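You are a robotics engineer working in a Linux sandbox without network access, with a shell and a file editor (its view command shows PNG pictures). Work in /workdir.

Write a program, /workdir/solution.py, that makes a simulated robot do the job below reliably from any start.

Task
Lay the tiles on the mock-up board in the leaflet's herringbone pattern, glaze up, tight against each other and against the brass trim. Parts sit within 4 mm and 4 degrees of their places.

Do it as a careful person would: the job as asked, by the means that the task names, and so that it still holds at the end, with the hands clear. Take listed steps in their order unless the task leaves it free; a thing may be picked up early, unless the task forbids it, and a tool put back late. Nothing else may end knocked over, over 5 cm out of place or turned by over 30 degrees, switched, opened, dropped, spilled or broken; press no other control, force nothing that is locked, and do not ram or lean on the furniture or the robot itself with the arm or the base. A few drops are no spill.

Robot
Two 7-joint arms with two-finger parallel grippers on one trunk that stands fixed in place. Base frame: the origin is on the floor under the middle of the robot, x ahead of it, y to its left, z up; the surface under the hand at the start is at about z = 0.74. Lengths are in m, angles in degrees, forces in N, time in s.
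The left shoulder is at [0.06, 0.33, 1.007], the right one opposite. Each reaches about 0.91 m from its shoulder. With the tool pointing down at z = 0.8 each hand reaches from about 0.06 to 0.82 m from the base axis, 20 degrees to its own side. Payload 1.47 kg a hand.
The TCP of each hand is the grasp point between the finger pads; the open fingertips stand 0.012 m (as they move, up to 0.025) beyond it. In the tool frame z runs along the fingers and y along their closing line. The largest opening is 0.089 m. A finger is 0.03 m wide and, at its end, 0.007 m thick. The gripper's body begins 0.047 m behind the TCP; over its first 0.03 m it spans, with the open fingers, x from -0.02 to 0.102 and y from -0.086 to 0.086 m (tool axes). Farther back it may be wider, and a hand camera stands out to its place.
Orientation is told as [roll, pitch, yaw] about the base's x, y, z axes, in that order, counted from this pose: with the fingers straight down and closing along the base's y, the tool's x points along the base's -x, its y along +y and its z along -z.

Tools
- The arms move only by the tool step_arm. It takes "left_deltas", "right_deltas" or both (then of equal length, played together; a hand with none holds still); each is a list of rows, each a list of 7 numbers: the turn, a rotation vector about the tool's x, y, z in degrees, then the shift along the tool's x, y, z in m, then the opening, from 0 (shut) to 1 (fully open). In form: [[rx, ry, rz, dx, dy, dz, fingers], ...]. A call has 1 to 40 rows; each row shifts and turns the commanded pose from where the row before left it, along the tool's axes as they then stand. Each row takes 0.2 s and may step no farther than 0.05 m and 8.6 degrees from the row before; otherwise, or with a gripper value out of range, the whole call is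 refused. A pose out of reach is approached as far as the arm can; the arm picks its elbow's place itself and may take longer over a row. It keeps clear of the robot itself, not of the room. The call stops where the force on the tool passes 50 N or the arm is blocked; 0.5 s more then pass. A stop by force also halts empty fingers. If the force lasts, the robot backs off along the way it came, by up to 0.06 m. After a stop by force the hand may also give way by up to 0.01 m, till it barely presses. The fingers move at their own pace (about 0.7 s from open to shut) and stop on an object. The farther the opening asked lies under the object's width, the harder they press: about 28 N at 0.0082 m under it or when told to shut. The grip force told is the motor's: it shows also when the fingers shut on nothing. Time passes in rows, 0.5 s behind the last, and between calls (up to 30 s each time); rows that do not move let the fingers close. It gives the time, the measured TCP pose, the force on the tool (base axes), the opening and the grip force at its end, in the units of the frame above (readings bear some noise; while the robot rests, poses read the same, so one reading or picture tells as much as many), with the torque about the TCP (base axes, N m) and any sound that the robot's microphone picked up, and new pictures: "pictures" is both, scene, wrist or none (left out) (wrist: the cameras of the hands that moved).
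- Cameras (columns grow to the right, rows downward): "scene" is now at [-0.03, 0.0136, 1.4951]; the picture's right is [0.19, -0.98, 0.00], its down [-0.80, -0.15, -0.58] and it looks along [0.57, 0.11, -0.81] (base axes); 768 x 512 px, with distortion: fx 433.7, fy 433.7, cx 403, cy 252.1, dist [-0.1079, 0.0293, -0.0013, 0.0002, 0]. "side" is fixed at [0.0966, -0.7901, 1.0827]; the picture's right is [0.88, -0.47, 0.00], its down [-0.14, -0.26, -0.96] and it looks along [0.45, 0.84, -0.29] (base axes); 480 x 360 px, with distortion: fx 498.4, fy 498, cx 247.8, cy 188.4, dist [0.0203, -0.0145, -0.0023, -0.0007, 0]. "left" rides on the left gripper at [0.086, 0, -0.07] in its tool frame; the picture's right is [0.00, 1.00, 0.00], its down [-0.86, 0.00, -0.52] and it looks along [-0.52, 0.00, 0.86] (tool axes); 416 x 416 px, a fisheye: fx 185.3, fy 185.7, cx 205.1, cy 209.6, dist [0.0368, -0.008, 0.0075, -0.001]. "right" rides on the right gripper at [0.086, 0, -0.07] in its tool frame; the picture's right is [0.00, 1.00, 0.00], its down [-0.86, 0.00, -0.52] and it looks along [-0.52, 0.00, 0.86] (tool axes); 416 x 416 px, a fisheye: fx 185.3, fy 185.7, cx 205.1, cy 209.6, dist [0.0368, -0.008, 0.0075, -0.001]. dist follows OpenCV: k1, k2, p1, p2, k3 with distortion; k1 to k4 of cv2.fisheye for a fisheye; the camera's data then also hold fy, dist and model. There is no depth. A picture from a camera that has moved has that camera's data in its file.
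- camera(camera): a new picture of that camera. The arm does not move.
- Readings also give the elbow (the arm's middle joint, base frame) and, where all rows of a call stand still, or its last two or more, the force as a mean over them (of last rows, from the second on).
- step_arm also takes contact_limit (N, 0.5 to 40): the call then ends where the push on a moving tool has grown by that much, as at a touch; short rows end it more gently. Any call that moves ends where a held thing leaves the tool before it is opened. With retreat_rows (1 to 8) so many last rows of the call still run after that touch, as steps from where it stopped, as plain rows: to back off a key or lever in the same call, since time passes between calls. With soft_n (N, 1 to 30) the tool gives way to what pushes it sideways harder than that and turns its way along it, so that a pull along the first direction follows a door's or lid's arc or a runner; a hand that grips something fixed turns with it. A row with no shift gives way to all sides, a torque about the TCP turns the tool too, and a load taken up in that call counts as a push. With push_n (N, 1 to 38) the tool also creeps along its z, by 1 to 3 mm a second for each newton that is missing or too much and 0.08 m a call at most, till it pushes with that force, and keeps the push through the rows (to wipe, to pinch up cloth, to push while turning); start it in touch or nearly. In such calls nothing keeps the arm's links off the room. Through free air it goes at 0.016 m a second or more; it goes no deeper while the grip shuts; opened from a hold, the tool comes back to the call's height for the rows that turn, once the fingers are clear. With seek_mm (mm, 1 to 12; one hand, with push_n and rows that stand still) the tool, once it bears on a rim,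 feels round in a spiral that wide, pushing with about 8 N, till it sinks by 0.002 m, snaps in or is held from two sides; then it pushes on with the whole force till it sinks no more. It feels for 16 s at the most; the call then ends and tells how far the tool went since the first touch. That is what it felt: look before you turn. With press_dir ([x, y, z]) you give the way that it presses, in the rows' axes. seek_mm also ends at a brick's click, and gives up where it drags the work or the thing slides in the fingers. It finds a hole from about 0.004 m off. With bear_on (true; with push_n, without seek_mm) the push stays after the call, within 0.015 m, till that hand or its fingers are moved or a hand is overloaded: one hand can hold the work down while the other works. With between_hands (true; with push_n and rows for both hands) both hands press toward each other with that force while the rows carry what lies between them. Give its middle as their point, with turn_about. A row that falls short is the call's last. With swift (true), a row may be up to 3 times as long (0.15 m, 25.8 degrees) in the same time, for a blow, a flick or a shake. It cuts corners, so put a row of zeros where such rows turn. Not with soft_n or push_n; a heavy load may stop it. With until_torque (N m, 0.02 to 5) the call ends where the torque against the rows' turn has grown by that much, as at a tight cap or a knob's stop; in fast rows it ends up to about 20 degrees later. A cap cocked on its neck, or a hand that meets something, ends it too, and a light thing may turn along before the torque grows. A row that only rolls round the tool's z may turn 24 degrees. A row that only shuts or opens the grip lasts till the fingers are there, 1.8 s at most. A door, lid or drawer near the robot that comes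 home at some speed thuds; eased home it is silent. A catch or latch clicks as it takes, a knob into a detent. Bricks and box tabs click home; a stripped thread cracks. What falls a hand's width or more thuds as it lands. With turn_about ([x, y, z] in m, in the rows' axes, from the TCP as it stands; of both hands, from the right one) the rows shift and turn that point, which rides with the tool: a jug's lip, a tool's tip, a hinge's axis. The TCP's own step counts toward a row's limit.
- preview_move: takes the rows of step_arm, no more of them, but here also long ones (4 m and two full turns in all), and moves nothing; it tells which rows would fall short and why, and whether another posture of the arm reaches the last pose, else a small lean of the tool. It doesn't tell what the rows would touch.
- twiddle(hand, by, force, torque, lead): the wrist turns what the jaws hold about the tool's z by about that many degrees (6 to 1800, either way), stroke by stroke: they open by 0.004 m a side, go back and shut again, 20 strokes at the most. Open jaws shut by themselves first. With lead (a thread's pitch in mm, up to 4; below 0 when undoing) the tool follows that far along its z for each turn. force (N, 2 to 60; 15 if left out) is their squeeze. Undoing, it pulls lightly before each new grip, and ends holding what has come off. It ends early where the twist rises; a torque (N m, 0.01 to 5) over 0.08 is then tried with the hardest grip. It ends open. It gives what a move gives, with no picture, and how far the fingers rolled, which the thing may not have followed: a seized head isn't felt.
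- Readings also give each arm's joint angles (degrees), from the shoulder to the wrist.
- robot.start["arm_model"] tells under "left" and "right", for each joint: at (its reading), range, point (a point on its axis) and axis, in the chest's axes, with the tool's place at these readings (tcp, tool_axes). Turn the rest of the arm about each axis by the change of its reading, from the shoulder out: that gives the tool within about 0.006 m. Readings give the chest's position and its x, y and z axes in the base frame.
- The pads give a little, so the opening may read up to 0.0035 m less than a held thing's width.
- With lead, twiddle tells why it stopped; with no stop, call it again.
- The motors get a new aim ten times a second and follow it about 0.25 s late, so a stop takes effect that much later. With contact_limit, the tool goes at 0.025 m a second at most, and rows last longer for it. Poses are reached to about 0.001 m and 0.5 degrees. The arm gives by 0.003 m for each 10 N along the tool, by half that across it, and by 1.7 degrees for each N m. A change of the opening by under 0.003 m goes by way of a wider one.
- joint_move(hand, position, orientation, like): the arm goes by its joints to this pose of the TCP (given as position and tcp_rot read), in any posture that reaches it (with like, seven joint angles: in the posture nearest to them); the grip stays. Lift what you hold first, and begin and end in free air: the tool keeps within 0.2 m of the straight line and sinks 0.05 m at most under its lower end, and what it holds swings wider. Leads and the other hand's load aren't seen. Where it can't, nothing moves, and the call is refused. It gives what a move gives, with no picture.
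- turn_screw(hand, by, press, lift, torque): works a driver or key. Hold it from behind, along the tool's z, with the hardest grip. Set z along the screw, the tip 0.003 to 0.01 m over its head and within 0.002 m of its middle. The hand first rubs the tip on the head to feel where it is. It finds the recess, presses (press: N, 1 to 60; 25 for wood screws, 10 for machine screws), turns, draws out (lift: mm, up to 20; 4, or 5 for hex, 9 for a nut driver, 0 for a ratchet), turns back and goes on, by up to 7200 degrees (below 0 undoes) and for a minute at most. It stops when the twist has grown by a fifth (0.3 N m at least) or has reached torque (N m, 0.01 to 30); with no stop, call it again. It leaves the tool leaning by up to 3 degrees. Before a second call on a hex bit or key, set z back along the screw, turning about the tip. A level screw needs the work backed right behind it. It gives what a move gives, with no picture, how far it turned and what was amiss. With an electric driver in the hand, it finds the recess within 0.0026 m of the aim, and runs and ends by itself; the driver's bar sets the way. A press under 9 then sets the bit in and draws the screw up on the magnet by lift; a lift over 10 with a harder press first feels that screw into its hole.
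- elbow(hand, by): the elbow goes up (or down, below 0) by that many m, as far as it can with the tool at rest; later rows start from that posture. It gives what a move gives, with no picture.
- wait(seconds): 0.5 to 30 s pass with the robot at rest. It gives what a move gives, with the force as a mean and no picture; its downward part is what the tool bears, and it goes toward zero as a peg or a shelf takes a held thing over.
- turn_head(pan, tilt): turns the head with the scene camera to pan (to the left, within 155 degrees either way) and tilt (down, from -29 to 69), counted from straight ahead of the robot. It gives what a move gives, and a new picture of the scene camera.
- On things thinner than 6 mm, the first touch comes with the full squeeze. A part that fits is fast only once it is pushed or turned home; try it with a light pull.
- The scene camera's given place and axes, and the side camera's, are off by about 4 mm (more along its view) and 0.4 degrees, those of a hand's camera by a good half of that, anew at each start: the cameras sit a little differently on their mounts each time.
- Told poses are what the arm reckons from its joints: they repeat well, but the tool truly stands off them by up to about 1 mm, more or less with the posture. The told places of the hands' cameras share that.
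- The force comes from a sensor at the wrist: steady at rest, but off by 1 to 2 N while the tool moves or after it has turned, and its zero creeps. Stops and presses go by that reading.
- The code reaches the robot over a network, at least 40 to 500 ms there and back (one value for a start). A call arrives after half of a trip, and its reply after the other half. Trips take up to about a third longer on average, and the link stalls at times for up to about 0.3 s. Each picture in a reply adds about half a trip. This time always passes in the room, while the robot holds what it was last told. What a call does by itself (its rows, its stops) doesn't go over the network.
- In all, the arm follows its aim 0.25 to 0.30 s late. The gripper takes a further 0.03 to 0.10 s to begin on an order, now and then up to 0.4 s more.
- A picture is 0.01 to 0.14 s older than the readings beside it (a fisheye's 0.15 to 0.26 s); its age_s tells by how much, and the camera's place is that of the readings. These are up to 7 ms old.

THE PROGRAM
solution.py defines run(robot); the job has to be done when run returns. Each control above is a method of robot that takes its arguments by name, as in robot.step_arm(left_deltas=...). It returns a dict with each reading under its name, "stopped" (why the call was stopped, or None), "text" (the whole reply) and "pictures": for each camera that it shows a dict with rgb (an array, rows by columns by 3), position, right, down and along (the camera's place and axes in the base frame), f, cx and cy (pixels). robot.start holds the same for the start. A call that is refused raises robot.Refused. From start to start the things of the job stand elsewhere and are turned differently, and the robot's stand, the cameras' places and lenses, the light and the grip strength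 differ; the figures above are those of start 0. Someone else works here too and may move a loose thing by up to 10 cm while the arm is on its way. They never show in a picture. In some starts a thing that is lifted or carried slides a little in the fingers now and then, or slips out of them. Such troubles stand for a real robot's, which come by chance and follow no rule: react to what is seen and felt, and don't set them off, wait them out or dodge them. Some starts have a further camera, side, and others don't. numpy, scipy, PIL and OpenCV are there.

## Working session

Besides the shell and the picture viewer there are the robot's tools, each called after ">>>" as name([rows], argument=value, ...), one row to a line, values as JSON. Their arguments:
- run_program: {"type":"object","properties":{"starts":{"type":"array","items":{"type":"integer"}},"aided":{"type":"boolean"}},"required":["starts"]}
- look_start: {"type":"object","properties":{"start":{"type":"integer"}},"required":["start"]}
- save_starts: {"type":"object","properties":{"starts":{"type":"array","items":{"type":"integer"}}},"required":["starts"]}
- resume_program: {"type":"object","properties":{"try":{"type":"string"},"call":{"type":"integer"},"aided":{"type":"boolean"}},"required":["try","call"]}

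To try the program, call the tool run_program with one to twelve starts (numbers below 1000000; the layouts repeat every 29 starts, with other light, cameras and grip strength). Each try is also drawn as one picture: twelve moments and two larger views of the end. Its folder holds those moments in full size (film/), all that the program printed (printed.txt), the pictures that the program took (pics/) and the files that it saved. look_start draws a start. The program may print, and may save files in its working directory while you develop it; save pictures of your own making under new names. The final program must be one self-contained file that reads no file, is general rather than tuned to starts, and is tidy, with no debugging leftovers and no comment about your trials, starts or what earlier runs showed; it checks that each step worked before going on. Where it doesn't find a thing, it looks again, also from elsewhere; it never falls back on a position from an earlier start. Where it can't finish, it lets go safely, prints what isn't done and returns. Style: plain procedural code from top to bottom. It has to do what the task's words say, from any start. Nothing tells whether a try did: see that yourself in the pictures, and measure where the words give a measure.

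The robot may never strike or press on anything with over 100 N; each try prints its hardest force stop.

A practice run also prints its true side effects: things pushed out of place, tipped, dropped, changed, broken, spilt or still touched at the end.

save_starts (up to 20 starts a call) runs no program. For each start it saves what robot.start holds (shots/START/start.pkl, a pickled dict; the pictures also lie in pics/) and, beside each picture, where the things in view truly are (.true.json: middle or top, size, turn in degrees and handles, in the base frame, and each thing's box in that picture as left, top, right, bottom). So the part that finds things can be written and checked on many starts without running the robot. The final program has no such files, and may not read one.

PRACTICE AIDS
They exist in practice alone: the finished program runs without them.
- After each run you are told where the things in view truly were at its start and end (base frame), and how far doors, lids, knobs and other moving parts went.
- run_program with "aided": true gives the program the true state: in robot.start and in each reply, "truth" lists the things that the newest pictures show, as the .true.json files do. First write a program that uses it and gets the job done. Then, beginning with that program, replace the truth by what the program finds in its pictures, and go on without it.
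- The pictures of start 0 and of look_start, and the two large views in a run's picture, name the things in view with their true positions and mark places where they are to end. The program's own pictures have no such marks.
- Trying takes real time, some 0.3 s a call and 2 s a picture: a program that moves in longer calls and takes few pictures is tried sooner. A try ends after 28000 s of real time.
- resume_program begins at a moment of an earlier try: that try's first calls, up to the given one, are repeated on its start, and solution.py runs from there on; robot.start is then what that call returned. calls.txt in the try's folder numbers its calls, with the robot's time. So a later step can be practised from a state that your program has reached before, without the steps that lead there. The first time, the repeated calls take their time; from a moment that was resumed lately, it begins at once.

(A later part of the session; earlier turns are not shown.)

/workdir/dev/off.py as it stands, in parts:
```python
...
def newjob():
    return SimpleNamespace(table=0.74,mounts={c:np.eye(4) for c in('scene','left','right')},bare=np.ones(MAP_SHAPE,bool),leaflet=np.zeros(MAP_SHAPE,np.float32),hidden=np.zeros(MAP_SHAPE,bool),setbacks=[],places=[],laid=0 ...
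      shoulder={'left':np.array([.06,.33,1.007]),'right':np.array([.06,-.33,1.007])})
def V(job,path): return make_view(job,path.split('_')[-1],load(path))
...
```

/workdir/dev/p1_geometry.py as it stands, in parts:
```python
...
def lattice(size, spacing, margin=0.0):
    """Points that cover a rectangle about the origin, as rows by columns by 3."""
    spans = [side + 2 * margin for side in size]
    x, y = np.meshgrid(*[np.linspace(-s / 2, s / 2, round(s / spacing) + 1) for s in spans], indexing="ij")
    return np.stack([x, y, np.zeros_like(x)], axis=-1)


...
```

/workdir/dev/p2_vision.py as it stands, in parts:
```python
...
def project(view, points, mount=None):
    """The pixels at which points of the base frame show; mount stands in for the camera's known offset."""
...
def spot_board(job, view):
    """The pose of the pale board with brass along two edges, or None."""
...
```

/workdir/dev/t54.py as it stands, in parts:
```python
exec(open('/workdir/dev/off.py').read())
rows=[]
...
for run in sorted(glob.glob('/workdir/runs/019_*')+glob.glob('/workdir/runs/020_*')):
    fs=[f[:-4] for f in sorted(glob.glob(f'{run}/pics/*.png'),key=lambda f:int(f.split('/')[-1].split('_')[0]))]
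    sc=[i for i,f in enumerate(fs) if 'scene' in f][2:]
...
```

>>> run_program(starts=[117,225,11,213,124,125,128,129,130,131,132,133])

```text
start 117: the program ran to its end; ended at 938 s after 346 calls; force stops 0; side effects: none; picture: runs/027_start117/film.png
truly, at the start (base frame, m): green half tile middle [0.724, -0.478, 0.745], turned 157.0 degrees; white backsplash tile middle [0.672, 0.315, 0.745], turned -79.0 degrees; white backsplash tile middle [0.799, -0.333, 0.745], turned 112.0 degrees; white half tile middle [0.44, -0.165, 0.745], turned -40.0 degrees; green half tile middle [0.854, 0.282, 0.745], turned -23.0 degrees; green backsplash tile middle [0.374, 0.418, 0.745], turned 155.0 degrees; green backsplash tile middle [0.66, -0.244, 0.745], turned -67.0 degrees; green backsplash tile middle [0.398, 0.195, 0.745], turned 107.0 degrees; green half tile middle [0.615, 0.581, 0.745], turned 140.0 degrees; white half tile middle [0.574, -0.471, 0.745], turned -50.0 degrees; white backsplash tile middle [0.561, -0.329, 0.745], turned 73.0 degrees; white backsplash tile middle [0.784, 0.516, 0.745], turned -133.0 degrees; white backsplash tile middle [0.54, 0.341, 0.745], turned -103.0 degrees; green half tile middle [0.333, -0.305, 0.745], turned -44.0 degrees; green backsplash tile middle [0.679, 0.451, 0.745], turned -88.0 degrees
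truly, at the end (base frame, m): green half tile middle [0.536, 0.176, 0.763], turned 180.0 degrees; white backsplash tile middle [0.685, 0.101, 0.763], turned -90.0 degrees; white backsplash tile middle [0.585, 0.002, 0.763], turned 90.0 degrees; white half tile middle [0.586, 0.176, 0.763], turned 0.0 degrees; green half tile middle [0.536, -0.023, 0.763], turned 90.0 degrees; green backsplash tile middle [0.561, -0.073, 0.763], turned -180.0 degrees; green backsplash tile middle [0.611, 0.076, 0.763], turned 0.0 degrees; green backsplash tile middle [0.561, 0.126, 0.763], turned 180.0 degrees; green half tile middle [0.685, 0.176, 0.763], turned 90.0 degrees; white half tile middle [0.685, -0.073, 0.763], turned 0.0 degrees; white backsplash tile middle [0.636, -0.049, 0.763], turned 90.0 degrees; white backsplash tile middle [0.536, 0.051, 0.763], turned 90.0 degrees; white backsplash tile middle [0.636, 0.151, 0.763], turned -90.0 degrees; green half tile middle [0.685, -0.023, 0.763], turned 0.0 degrees; green backsplash tile middle [0.66, 0.026, 0.763], turned 0.0 degrees
Setback: a finger met something beside the white tile
All 15 tiles are laid and checked.

start 225: the program ran to its end; ended at 1141 s after 424 calls; force stops 0; side effects: none; picture: runs/027_start225/film.png
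truly, at the start (base frame, m): green half tile middle [0.654, -0.397, 0.745], turned -20.0 degrees; white backsplash tile middle [0.659, 0.303, 0.745], turned -90.0 degrees; white backsplash tile middle [0.855, -0.231, 0.745], turned -55.0 degrees; white half tile middle [0.378, -0.105, 0.745], turned -168.0 degrees; green half tile middle [0.761, 0.336, 0.745], turned 109.0 degrees; green backsplash tile middle [0.322, 0.401, 0.745], turned -13.0 degrees; green backsplash tile middle [0.71, -0.277, 0.745], turned 129.0 degrees; green backsplash tile middle [0.359, 0.231, 0.745], turned -29.0 degrees; green half tile middle [0.573, 0.432, 0.745], turned 49.0 degrees; white half tile middle [0.512, -0.327, 0.745], turned -50.0 degrees; white backsplash tile middle [0.554, -0.211, 0.745], turned -107.0 degrees; white backsplash tile middle [0.801, 0.471, 0.745], turned -126.0 degrees; white backsplash tile middle [0.477, 0.311, 0.745], turned -68.0 degrees; green half tile middle [0.565, -0.451, 0.745], turned 177.0 degrees; green backsplash tile middle [0.68, 0.481, 0.745], turned -86.0 degrees
truly, at the end (base frame, m): green half tile middle [0.685, -0.023, 0.763], turned 0.0 degrees; white backsplash tile middle [0.636, -0.048, 0.763], turned -90.0 degrees; white backsplash tile middle [0.536, 0.051, 0.763], turned -90.0 degrees; white half tile middle [0.586, 0.176, 0.763], turned -90.0 degrees; green half tile middle [0.685, 0.176, 0.763], turned 90.0 degrees; green backsplash tile middle [0.611, 0.076, 0.763], turned 0.0 degrees; green backsplash tile middle [0.561, -0.073, 0.763], turned 0.0 degrees; green backsplash tile middle [0.66, 0.026, 0.763], turned 0.0 degrees; green half tile middle [0.536, 0.176, 0.763], turned 90.0 degrees; white half tile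 middle [0.685, -0.073, 0.763], turned 0.0 degrees; white backsplash tile middle [0.636, 0.151, 0.763], turned -90.0 degrees; white backsplash tile middle [0.586, 0.001, 0.763], turned 90.0 degrees; white backsplash tile middle [0.685, 0.101, 0.763], turned -90.0 degrees; green half tile middle [0.536, -0.023, 0.763], turned -180.0 degrees; green backsplash tile middle [0.561, 0.126, 0.763], turned 0.0 degrees
Setback: the green half tile slipped out of the fingers
Setback: the green tile slipped out of the fingers
Setback: the fingers did not close on the green tile
Setback: the green tile slipped out of the fingers
Setback: the white tile slipped out of the fingers
All 15 tiles are laid and checked.

start 11: the program ran to its end; ended at 978 s after 352 calls; force stops 0; side effects: none; picture: runs/027_start11/film.png
truly, at the start (base frame, m): green half tile middle [0.721, -0.376, 0.745], turned -28.0 degrees; white backsplash tile middle [0.664, 0.295, 0.745], turned 74.0 degrees; white backsplash tile middle [0.777, -0.222, 0.745], turned -5.0 degrees; white half tile middle [0.417, -0.269, 0.745], turned -50.0 degrees; green half tile middle [0.757, 0.355, 0.745], turned -45.0 degrees; green backsplash tile middle [0.399, 0.465, 0.745], turned -109.0 degrees; green backsplash tile middle [0.655, -0.25, 0.745], turned -90.0 degrees; green backsplash tile middle [0.447, 0.317, 0.745], turned -179.0 degrees; green half tile middle [0.526, 0.438, 0.745], turned 177.0 degrees; white half tile middle [0.618, -0.413, 0.745], turned -151.0 degrees; white backsplash tile middle [0.557, -0.208, 0.745], turned -12.0 degrees; white backsplash tile middle [0.747, 0.462, 0.745], turned 80.0 degrees; white backsplash tile middle [0.543, 0.299, 0.745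], turned -92.0 degrees; green half tile middle [0.576, -0.293, 0.745], turned -111.0 degrees; green backsplash tile middle [0.668, 0.442, 0.745], turned -85.0 degrees
truly, at the end (base frame, m): green half tile middle [0.536, -0.023, 0.763], turned 0.0 degrees; white backsplash tile middle [0.685, 0.101, 0.763], turned 90.0 degrees; white backsplash tile middle [0.536, 0.051, 0.763], turned 90.0 degrees; white half tile middle [0.586, 0.175, 0.763], turned -90.0 degrees; green half tile middle [0.685, 0.175, 0.763], turned 180.0 degrees; green backsplash tile middle [0.56, -0.073, 0.763], turned 180.0 degrees; green backsplash tile middle [0.611, 0.076, 0.763], turned 180.0 degrees; green backsplash tile middle [0.66, 0.026, 0.763], turned -180.0 degrees; green half tile middle [0.536, 0.175, 0.763], turned 180.0 degrees; white half tile middle [0.685, -0.073, 0.763], turned -90.0 degrees; white backsplash tile middle [0.585, 0.001, 0.763], turned 90.0 degrees; white backsplash tile middle [0.636, 0.15, 0.763], turned 90.0 degrees; white backsplash tile middle [0.636, -0.049, 0.763], turned -90.0 degrees; green half tile middle [0.685, -0.024, 0.763], turned -90.0 degrees; green backsplash tile middle [0.561, 0.126, 0.763], turned 0.0 degrees
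All 15 tiles are laid and checked.

start 213: the program ran to its end; ended at 958 s after 350 calls; force stops 0; side effects: none; picture: runs/027_start213/film.png
truly, at the start (base frame, m): green half tile middle [0.787, -0.396, 0.745], turned -31.0 degrees; white backsplash tile middle [0.721, 0.324, 0.745], turned -91.0 degrees; white backsplash tile middle [0.874, -0.224, 0.745], turned 26.0 degrees; white half tile middle [0.432, -0.073, 0.745], turned 14.0 degrees; green half tile middle [0.797, 0.284, 0.745], turned 80.0 degrees; green backsplash tile middle [0.572, 0.414, 0.745], turned -177.0 degrees; green backsplash tile middle [0.743, -0.197, 0.745], turned -85.0 degrees; green backsplash tile middle [0.381, 0.241, 0.745], turned -16.0 degrees; green half tile middle [0.554, 0.52, 0.745], turned 152.0 degrees; white half tile middle [0.552, -0.224, 0.745], turned 87.0 degrees; white backsplash tile middle [0.637, -0.2, 0.745], turned -101.0 degrees; white backsplash tile middle [0.734, 0.544, 0.745], turned -3.0 degrees; white backsplash tile middle [0.624, 0.306, 0.745], turned -69.0 degrees; green half tile middle [0.507, -0.422, 0.745], turned 38.0 degrees; green backsplash tile middle [0.744, 0.447, 0.745], turned -93.0 degrees
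truly, at the end (base frame, m): green half tile middle [0.586, -0.023, 0.763], turned 0.0 degrees; white backsplash tile middle [0.735, 0.101, 0.763], turned -90.0 degrees; white backsplash tile middle [0.586, 0.051, 0.763], turned 90.0 degrees; white half tile middle [0.636, 0.176, 0.763], turned 90.0 degrees; green half tile middle [0.586, 0.176, 0.763], turned 90.0 degrees; green backsplash tile middle [0.71, 0.026, 0.763], turned -180.0 degrees; green backsplash tile middle [0.661, 0.076, 0.763], turned 180.0 degrees; green backsplash tile middle [0.61, -0.073, 0.763], turned 0.0 degrees; green half tile middle [0.735, 0.176, 0.763], turned 90.0 degrees; white half tile middle [0.735, -0.073, 0.763], turned 90.0 degrees; white backsplash tile middle [0.686, -0.049, 0.763], turned -90.0 degrees; white backsplash tile middle [0.635, 0.002, 0.763], turned -90.0 degrees; white backsplash tile middle [0.686, 0.151, 0.763], turned -90.0 degrees; green half tile middle [0.735, -0.023, 0.763], turned 90.0 degrees; green backsplash tile middle [0.611, 0.126, 0.763], turned 0.0 degrees
Setback: the fingers did not close on the green tile
All 15 tiles are laid and checked.

start 124: the program ran to its end; ended at 1179 s after 380 calls; force stops 0; side effects: none; picture: runs/027_start124/film.png
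truly, at the start (base frame, m): green half tile middle [0.596, -0.334, 0.745], turned 152.0 degrees; white backsplash tile middle [0.682, 0.34, 0.745], turned -167.0 degrees; white backsplash tile middle [0.774, -0.208, 0.745], turned -98.0 degrees; white half tile middle [0.308, -0.127, 0.745], turned -110.0 degrees; green half tile middle [0.801, 0.206, 0.745], turned 4.0 degrees; green backsplash tile middle [0.407, 0.496, 0.745], turned -164.0 degrees; green backsplash tile middle [0.662, -0.207, 0.745], turned -92.0 degrees; green backsplash tile middle [0.402, 0.302, 0.745], turned -105.0 degrees; green half tile middle [0.548, 0.509, 0.745], turned 8.0 degrees; white half tile middle [0.494, -0.382, 0.745], turned 21.0 degrees; white backsplash tile middle [0.593, -0.2, 0.745], turned 91.0 degrees; white backsplash tile middle [0.823, 0.533, 0.745], turned 72.0 degrees; white backsplash tile middle [0.565, 0.315, 0.745], turned 115.0 degrees; green half tile middle [0.467, -0.221, 0.745], turned -38.0 degrees; green backsplash tile middle [0.701, 0.459, 0.745], turned -91.0 degrees
truly, at the end (base frame, m): green half tile middle [0.685, -0.023, 0.763], turned -180.0 degrees; white backsplash tile middle [0.636, 0.151, 0.763], turned 90.0 degrees; white backsplash tile middle [0.636, -0.048, 0.763], turned -90.0 degrees; white half tile middle [0.586, 0.176, 0.763], turned 180.0 degrees; green half tile middle [0.536, -0.023, 0.763], turned 0.0 degrees; green backsplash tile middle [0.66, 0.026, 0.763], turned -180.0 degrees; green backsplash tile middle [0.561, -0.073, 0.763], turned 180.0 degrees; green backsplash tile middle [0.561, 0.126, 0.763], turned 0.0 degrees; green half tile middle [0.536, 0.176, 0.763], turned 0.0 degrees; white half tile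 middle [0.685, -0.073, 0.763], turned 0.0 degrees; white backsplash tile middle [0.586, 0.001, 0.763], turned 90.0 degrees; white backsplash tile middle [0.536, 0.051, 0.763], turned -90.0 degrees; white backsplash tile middle [0.685, 0.101, 0.763], turned 90.0 degrees; green half tile middle [0.685, 0.176, 0.763], turned 0.0 degrees; green backsplash tile middle [0.611, 0.076, 0.763], turned 0.0 degrees
Setback: the white tile slipped out of the fingers
All 15 tiles are laid and checked.

start 125: the program ran to its end; ended at 960 s after 340 calls; force stops 0; side effects: none; picture: runs/027_start125/film.png
truly, at the start (base frame, m): green half tile middle [0.602, -0.298, 0.745], turned -14.0 degrees; white backsplash tile middle [0.672, 0.356, 0.745], turned -96.0 degrees; white backsplash tile middle [0.765, -0.108, 0.745], turned -136.0 degrees; white half tile middle [0.324, -0.101, 0.745], turned 78.0 degrees; green half tile middle [0.755, 0.329, 0.745], turned 127.0 degrees; green backsplash tile middle [0.443, 0.515, 0.745], turned -79.0 degrees; green backsplash tile middle [0.658, -0.167, 0.745], turned -98.0 degrees; green backsplash tile middle [0.391, 0.283, 0.745], turned 66.0 degrees; green half tile middle [0.597, 0.489, 0.745], turned -180.0 degrees; white half tile middle [0.428, -0.201, 0.745], turned -130.0 degrees; white backsplash tile middle [0.533, -0.178, 0.745], turned -136.0 degrees; white backsplash tile middle [0.754, 0.503, 0.745], turned 70.0 degrees; white backsplash tile middle [0.495, 0.352, 0.745], turned -74.0 degrees; green half tile middle [0.339, -0.193, 0.745], turned -152.0 degrees; green backsplash tile middle [0.662, 0.502, 0.745], turned -90.0 degrees
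truly, at the end (base frame, m): green half tile middle [0.685, 0.027, 0.763], turned 0.0 degrees; white backsplash tile middle [0.685, 0.151, 0.763], turned -90.0 degrees; white backsplash tile middle [0.536, 0.101, 0.763], turned -90.0 degrees; white half tile middle [0.685, -0.023, 0.763], turned 90.0 degrees; green half tile middle [0.685, 0.226, 0.763], turned 90.0 degrees; green backsplash tile middle [0.56, -0.023, 0.763], turned 180.0 degrees; green backsplash tile middle [0.611, 0.126, 0.763], turned 180.0 degrees; green backsplash tile middle [0.561, 0.176, 0.763], turned 180.0 degrees; green half tile middle [0.536, 0.226, 0.763], turned 180.0 degrees; white half tile middle [0.586, 0.226, 0.763], turned -90.0 degrees; white backsplash tile middle [0.636, 0.001, 0.763], turned -90.0 degrees; white backsplash tile middle [0.585, 0.052, 0.763], turned 90.0 degrees; white backsplash tile middle [0.636, 0.201, 0.763], turned -90.0 degrees; green half tile middle [0.536, 0.027, 0.763], turned 180.0 degrees; green backsplash tile middle [0.66, 0.076, 0.763], turned 0.0 degrees
Setback: the fingers did not close on the white tile
All 15 tiles are laid and checked.

start 128: the program ran to its end; ended at 1013 s after 373 calls; force stops 0; side effects: none; picture: runs/027_start128/film.png
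truly, at the start (base frame, m): green half tile middle [0.728, -0.32, 0.745], turned 165.0 degrees; white backsplash tile middle [0.725, 0.304, 0.745], turned -94.0 degrees; white backsplash tile middle [0.822, -0.124, 0.745], turned -134.0 degrees; white half tile middle [0.623, -0.216, 0.745], turned -49.0 degrees; green half tile middle [0.825, 0.29, 0.745], turned -56.0 degrees; green backsplash tile middle [0.524, 0.535, 0.745], turned -56.0 degrees; green backsplash tile middle [0.724, -0.195, 0.745], turned -94.0 degrees; green backsplash tile middle [0.464, 0.304, 0.745], turned 169.0 degrees; green half tile middle [0.648, 0.481, 0.745], turned -159.0 degrees; white half tile middle [0.565, -0.309, 0.745], turned -145.0 degrees; white backsplash tile middle [0.488, -0.152, 0.745], turned -88.0 degrees; white backsplash tile middle [0.903, 0.418, 0.745], turned 164.0 degrees; white backsplash tile middle [0.64, 0.316, 0.745], turned -109.0 degrees; green half tile middle [0.425, -0.275, 0.745], turned 75.0 degrees; green backsplash tile middle [0.782, 0.471, 0.745], turned -89.0 degrees
truly, at the end (base frame, m): green half tile middle [0.586, 0.176, 0.763], turned 180.0 degrees; white backsplash tile middle [0.735, 0.101, 0.763], turned -90.0 degrees; white backsplash tile middle [0.635, 0.002, 0.763], turned 90.0 degrees; white half tile middle [0.636, 0.176, 0.763], turned -90.0 degrees; green half tile middle [0.735, -0.023, 0.763], turned -90.0 degrees; green backsplash tile middle [0.661, 0.076, 0.763], turned 0.0 degrees; green backsplash tile middle [0.611, 0.126, 0.763], turned 180.0 degrees; green backsplash tile middle [0.71, 0.026, 0.763], turned -180.0 degrees; green half tile middle [0.735, 0.176, 0.763], turned -180.0 degrees; white half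 tile middle [0.735, -0.073, 0.763], turned -90.0 degrees; white backsplash tile middle [0.686, -0.048, 0.763], turned -90.0 degrees; white backsplash tile middle [0.586, 0.051, 0.763], turned 90.0 degrees; white backsplash tile middle [0.686, 0.151, 0.763], turned -90.0 degrees; green half tile middle [0.585, -0.023, 0.763], turned 90.0 degrees; green backsplash tile middle [0.611, -0.073, 0.763], turned -180.0 degrees
Setback: the fingers did not close on the green half tile
Setback: the green half tile slipped out of the fingers
All 15 tiles are laid and checked.

start 129: the program ran to its end; ended at 972 s after 344 calls; force stops 0; side effects: none; picture: runs/027_start129/film.png
truly, at the start (base frame, m): green half tile middle [0.616, -0.404, 0.745], turned 165.0 degrees; white backsplash tile middle [0.692, 0.259, 0.745], turned 112.0 degrees; white backsplash tile middle [0.778, -0.32, 0.745], turned 64.0 degrees; white half tile middle [0.366, -0.127, 0.745], turned 47.0 degrees; green half tile middle [0.828, 0.349, 0.745], turned -9.0 degrees; green backsplash tile middle [0.326, 0.339, 0.745], turned -118.0 degrees; green backsplash tile middle [0.657, -0.283, 0.745], turned -70.0 degrees; green backsplash tile middle [0.457, 0.237, 0.745], turned -112.0 degrees; green half tile middle [0.549, 0.363, 0.745], turned 107.0 degrees; white half tile middle [0.528, -0.483, 0.745], turned -61.0 degrees; white backsplash tile middle [0.575, -0.275, 0.745], turned -89.0 degrees; white backsplash tile middle [0.826, 0.471, 0.745], turned 33.0 degrees; white backsplash tile middle [0.55, 0.25, 0.745], turned -87.0 degrees; green half tile middle [0.373, -0.271, 0.745], turned 128.0 degrees; green backsplash tile middle [0.547, 0.498, 0.745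], turned -62.0 degrees
truly, at the end (base frame, m): green half tile middle [0.685, -0.073, 0.763], turned -180.0 degrees; white backsplash tile middle [0.636, 0.101, 0.763], turned 90.0 degrees; white backsplash tile middle [0.585, -0.048, 0.763], turned 90.0 degrees; white half tile middle [0.586, 0.126, 0.763], turned 0.0 degrees; green half tile middle [0.536, -0.073, 0.763], turned -90.0 degrees; green backsplash tile middle [0.56, -0.123, 0.763], turned 0.0 degrees; green backsplash tile middle [0.611, 0.026, 0.763], turned 180.0 degrees; green backsplash tile middle [0.561, 0.076, 0.763], turned 0.0 degrees; green half tile middle [0.685, 0.126, 0.763], turned 90.0 degrees; white half tile middle [0.685, -0.123, 0.763], turned 0.0 degrees; white backsplash tile middle [0.636, -0.098, 0.763], turned -90.0 degrees; white backsplash tile middle [0.536, 0.001, 0.763], turned -90.0 degrees; white backsplash tile middle [0.685, 0.051, 0.763], turned -90.0 degrees; green half tile middle [0.536, 0.126, 0.763], turned 90.0 degrees; green backsplash tile middle [0.66, -0.024, 0.763], turned 0.0 degrees
All 15 tiles are laid and checked.

start 130: the program ran to its end; ended at 1003 s after 379 calls; force stops 0; side effects: none; picture: runs/027_start130/film.png
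truly, at the start (base frame, m): green half tile middle [0.688, -0.452, 0.745], turned -117.0 degrees; white backsplash tile middle [0.659, 0.253, 0.745], turned -89.0 degrees; white backsplash tile middle [0.782, -0.317, 0.745], turned -30.0 degrees; white half tile middle [0.447, -0.288, 0.745], turned -53.0 degrees; green half tile middle [0.731, 0.267, 0.745], turned 16.0 degrees; green backsplash tile middle [0.31, 0.431, 0.745], turned -126.0 degrees; green backsplash tile middle [0.666, -0.29, 0.745], turned -102.0 degrees; green backsplash tile middle [0.333, 0.22, 0.745], turned 29.0 degrees; green half tile middle [0.469, 0.298, 0.745], turned -33.0 degrees; white half tile middle [0.559, -0.382, 0.745], turned 9.0 degrees; white backsplash tile middle [0.55, -0.278, 0.745], turned -56.0 degrees; white backsplash tile middle [0.856, 0.322, 0.745], turned 73.0 degrees; white backsplash tile middle [0.557, 0.263, 0.745], turned 93.0 degrees; green half tile middle [0.586, -0.515, 0.745], turned 141.0 degrees; green backsplash tile middle [0.701, 0.413, 0.745], turned 59.0 degrees
truly, at the end (base frame, m): green half tile middle [0.685, -0.073, 0.763], turned -90.0 degrees; white backsplash tile middle [0.636, -0.098, 0.763], turned -90.0 degrees; white backsplash tile middle [0.585, -0.049, 0.763], turned -90.0 degrees; white half tile middle [0.586, 0.126, 0.763], turned -90.0 degrees; green half tile middle [0.536, 0.126, 0.763], turned 0.0 degrees; green backsplash tile middle [0.561, -0.124, 0.763], turned -180.0 degrees; green backsplash tile middle [0.561, 0.076, 0.763], turned 180.0 degrees; green backsplash tile middle [0.611, 0.026, 0.763], turned 0.0 degrees; green half tile middle [0.685, 0.126, 0.763], turned 0.0 degrees; white half tile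 middle [0.685, -0.123, 0.763], turned 0.0 degrees; white backsplash tile middle [0.636, 0.101, 0.763], turned -90.0 degrees; white backsplash tile middle [0.536, 0.001, 0.763], turned 90.0 degrees; white backsplash tile middle [0.685, 0.051, 0.763], turned 90.0 degrees; green half tile middle [0.535, -0.073, 0.763], turned 180.0 degrees; green backsplash tile middle [0.66, -0.024, 0.763], turned 0.0 degrees
Setback: a finger met something beside the white tile
All 15 tiles are laid and checked.

start 131: the program ran to its end; ended at 1274 s after 435 calls; force stops 0; side effects: none; picture: runs/027_start131/film.png
truly, at the start (base frame, m): green half tile middle [0.706, -0.36, 0.745], turned -152.0 degrees; white backsplash tile middle [0.753, 0.344, 0.745], turned 92.0 degrees; white backsplash tile middle [0.822, -0.334, 0.745], turned -24.0 degrees; white half tile middle [0.455, -0.127, 0.745], turned -173.0 degrees; green half tile middle [0.849, 0.276, 0.745], turned -87.0 degrees; green backsplash tile middle [0.405, 0.422, 0.745], turned 170.0 degrees; green backsplash tile middle [0.767, -0.193, 0.745], turned 134.0 degrees; green backsplash tile middle [0.468, 0.282, 0.745], turned -95.0 degrees; green half tile middle [0.575, 0.363, 0.745], turned 117.0 degrees; white half tile middle [0.497, -0.248, 0.745], turned -72.0 degrees; white backsplash tile middle [0.625, -0.205, 0.745], turned -87.0 degrees; white backsplash tile middle [0.828, 0.487, 0.745], turned 70.0 degrees; white backsplash tile middle [0.664, 0.292, 0.745], turned -90.0 degrees; green half tile middle [0.359, -0.238, 0.745], turned 39.0 degrees; green backsplash tile middle [0.686, 0.541, 0.745], turned -112.0 degrees
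truly, at the end (base frame, m): green half tile middle [0.735, -0.023, 0.763], turned -90.0 degrees; white backsplash tile middle [0.686, 0.15, 0.763], turned 90.0 degrees; white backsplash tile middle [0.636, 0.001, 0.763], turned 90.0 degrees; white half tile middle [0.636, 0.175, 0.763], turned -90.0 degrees; green half tile middle [0.586, -0.023, 0.763], turned -90.0 degrees; green backsplash tile middle [0.661, 0.076, 0.763], turned 180.0 degrees; green backsplash tile middle [0.71, 0.026, 0.763], turned -180.0 degrees; green backsplash tile middle [0.611, 0.126, 0.763], turned 0.0 degrees; green half tile middle [0.735, 0.175, 0.763], turned 90.0 degrees; white half tile middle [0.735, -0.074, 0.763], turned -90.0 degrees; white backsplash tile middle [0.686, -0.049, 0.763], turned -90.0 degrees; white backsplash tile middle [0.586, 0.051, 0.763], turned -90.0 degrees; white backsplash tile middle [0.735, 0.101, 0.763], turned -90.0 degrees; green half tile middle [0.586, 0.175, 0.763], turned 90.0 degrees; green backsplash tile middle [0.611, -0.073, 0.763], turned 180.0 degrees
Setback: the white half tile slipped out of the fingers
Setback: the green tile slipped out of the fingers
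Setback: a finger met something beside the green half tile
Setback: the white tile slipped out of the fingers
Setback: the green tile slipped out of the fingers
All 15 tiles are laid and checked.

start 132: the program ran to its end; ended at 960 s after 349 calls; force stops 0; side effects: none; picture: runs/027_start132/film.png
truly, at the start (base frame, m): green half tile middle [0.675, -0.384, 0.745], turned -162.0 degrees; white backsplash tile middle [0.758, 0.265, 0.745], turned -177.0 degrees; white backsplash tile middle [0.782, -0.357, 0.745], turned -88.0 degrees; white half tile middle [0.505, -0.216, 0.745], turned -72.0 degrees; green half tile middle [0.846, 0.106, 0.745], turned -159.0 degrees; green backsplash tile middle [0.516, 0.382, 0.745], turned -119.0 degrees; green backsplash tile middle [0.701, -0.263, 0.745], turned -98.0 degrees; green backsplash tile middle [0.405, 0.209, 0.745], turned -173.0 degrees; green half tile middle [0.616, 0.456, 0.745], turned 12.0 degrees; white half tile middle [0.519, -0.484, 0.745], turned 118.0 degrees; white backsplash tile middle [0.61, -0.257, 0.745], turned -96.0 degrees; white backsplash tile middle [0.861, 0.432, 0.745], turned -23.0 degrees; white backsplash tile middle [0.63, 0.274, 0.745], turned -88.0 degrees; green half tile middle [0.522, -0.362, 0.745], turned -106.0 degrees; green backsplash tile middle [0.735, 0.438, 0.745], turned -69.0 degrees
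truly, at the end (base frame, m): green half tile middle [0.735, -0.074, 0.763], turned -180.0 degrees; white backsplash tile middle [0.686, 0.1, 0.763], turned 90.0 degrees; white backsplash tile middle [0.585, 0.001, 0.763], turned 90.0 degrees; white half tile middle [0.636, 0.125, 0.763], turned 0.0 degrees; green half tile middle [0.586, -0.073, 0.763], turned 90.0 degrees; green backsplash tile middle [0.611, -0.123, 0.763], turned -180.0 degrees; green backsplash tile middle [0.611, 0.076, 0.763], turned 180.0 degrees; green backsplash tile middle [0.71, -0.024, 0.763], turned 0.0 degrees; green half tile middle [0.735, 0.125, 0.763], turned 0.0 degrees; white half tile middle [0.735, -0.123, 0.763], turned -180.0 degrees; white backsplash tile middle [0.686, -0.099, 0.763], turned -90.0 degrees; white backsplash tile middle [0.635, -0.049, 0.763], turned -90.0 degrees; white backsplash tile middle [0.735, 0.051, 0.763], turned -90.0 degrees; green half tile middle [0.586, 0.125, 0.763], turned -90.0 degrees; green backsplash tile middle [0.661, 0.026, 0.763], turned 0.0 degrees
All 15 tiles are laid and checked.

start 133: the program ran to its end; ended at 931 s after 351 calls; force stops 0; side effects: none; picture: runs/027_start133/film.png
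truly, at the start (base frame, m): green half tile middle [0.709, -0.487, 0.745], turned 114.0 degrees; white backsplash tile middle [0.646, 0.213, 0.745], turned -90.0 degrees; white backsplash tile middle [0.851, -0.36, 0.745], turned -153.0 degrees; white half tile middle [0.359, -0.276, 0.745], turned 58.0 degrees; green half tile middle [0.772, 0.15, 0.745], turned 155.0 degrees; green backsplash tile middle [0.344, 0.307, 0.745], turned 135.0 degrees; green backsplash tile middle [0.72, -0.321, 0.745], turned 42.0 degrees; green backsplash tile middle [0.467, 0.234, 0.745], turned -74.0 degrees; green half tile middle [0.461, 0.338, 0.745], turned 94.0 degrees; white half tile middle [0.475, -0.392, 0.745], turned -54.0 degrees; white backsplash tile middle [0.568, -0.323, 0.745], turned 76.0 degrees; white backsplash tile middle [0.874, 0.346, 0.745], turned -150.0 degrees; white backsplash tile middle [0.57, 0.199, 0.745], turned -84.0 degrees; green half tile middle [0.585, -0.479, 0.745], turned -104.0 degrees; green backsplash tile middle [0.593, 0.467, 0.745], turned -122.0 degrees
truly, at the end (base frame, m): green half tile middle [0.685, -0.124, 0.763], turned -180.0 degrees; white backsplash tile middle [0.636, 0.05, 0.763], turned -90.0 degrees; white backsplash tile middle [0.585, -0.099, 0.763], turned -90.0 degrees; white half tile middle [0.586, 0.075, 0.763], turned 90.0 degrees; green half tile middle [0.536, -0.123, 0.763], turned 90.0 degrees; green backsplash tile middle [0.66, -0.074, 0.763], turned 0.0 degrees; green backsplash tile middle [0.611, -0.024, 0.763], turned 0.0 degrees; green backsplash tile middle [0.561, 0.026, 0.763], turned 0.0 degrees; green half tile middle [0.685, 0.075, 0.763], turned 90.0 degrees; white half tile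 middle [0.685, -0.174, 0.763], turned 0.0 degrees; white backsplash tile middle [0.685, 0.001, 0.763], turned 90.0 degrees; white backsplash tile middle [0.536, -0.049, 0.763], turned 90.0 degrees; white backsplash tile middle [0.636, -0.149, 0.763], turned -90.0 degrees; green half tile middle [0.536, 0.075, 0.763], turned -90.0 degrees; green backsplash tile middle [0.561, -0.174, 0.763], turned -180.0 degrees
All 15 tiles are laid and checked.
```

```bash
cd /workdir && cat > dev/ends.py <<'E'
exec(open('/workdir/dev/off.py').read())
ims=[]
for run in sum((sorted(glob.glob(f'/workdir/runs/{n}_*')) for n in sys.argv[1:]),[]):
    fs=[f[:-4] for f in sorted(glob.glob(f'{run}/pics/*.png'),key=lambda f:int(f.split('/')[-1].split('_')[0]))]
    sc=[i for i,f in enumerate(fs) if 'scene' in f][2:]
    job=newjob(); c=spot_board(job,V(job,fs[sc[0]]))[:2,3]
    v=V(job,fs[sc[-1]+2]); P=(lattice((.28,.38),.0015)+[*c,.768])[::-1,::-1]
    im=cv2.remap(v.lens['rgb'][:,:,::-1].copy(),np.float32(project(v,P)),None,cv2.INTER_CUBIC)
    cv2.putText(im,run.split('/')[-1].replace('start',''),(3,183),0,.45,(0,0,255),1); ims.append(im)
ims+=[np.zeros_like(ims[0])]*(-len(ims)%6)
cv2.imwrite('/workdir/pics/ends.png',np.vstack([np.hstack(ims[i:i+6]) for i in range(0,len(ims),6)]))
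E
python3 dev/ends.py 020 027
```

```text
(no output)
```

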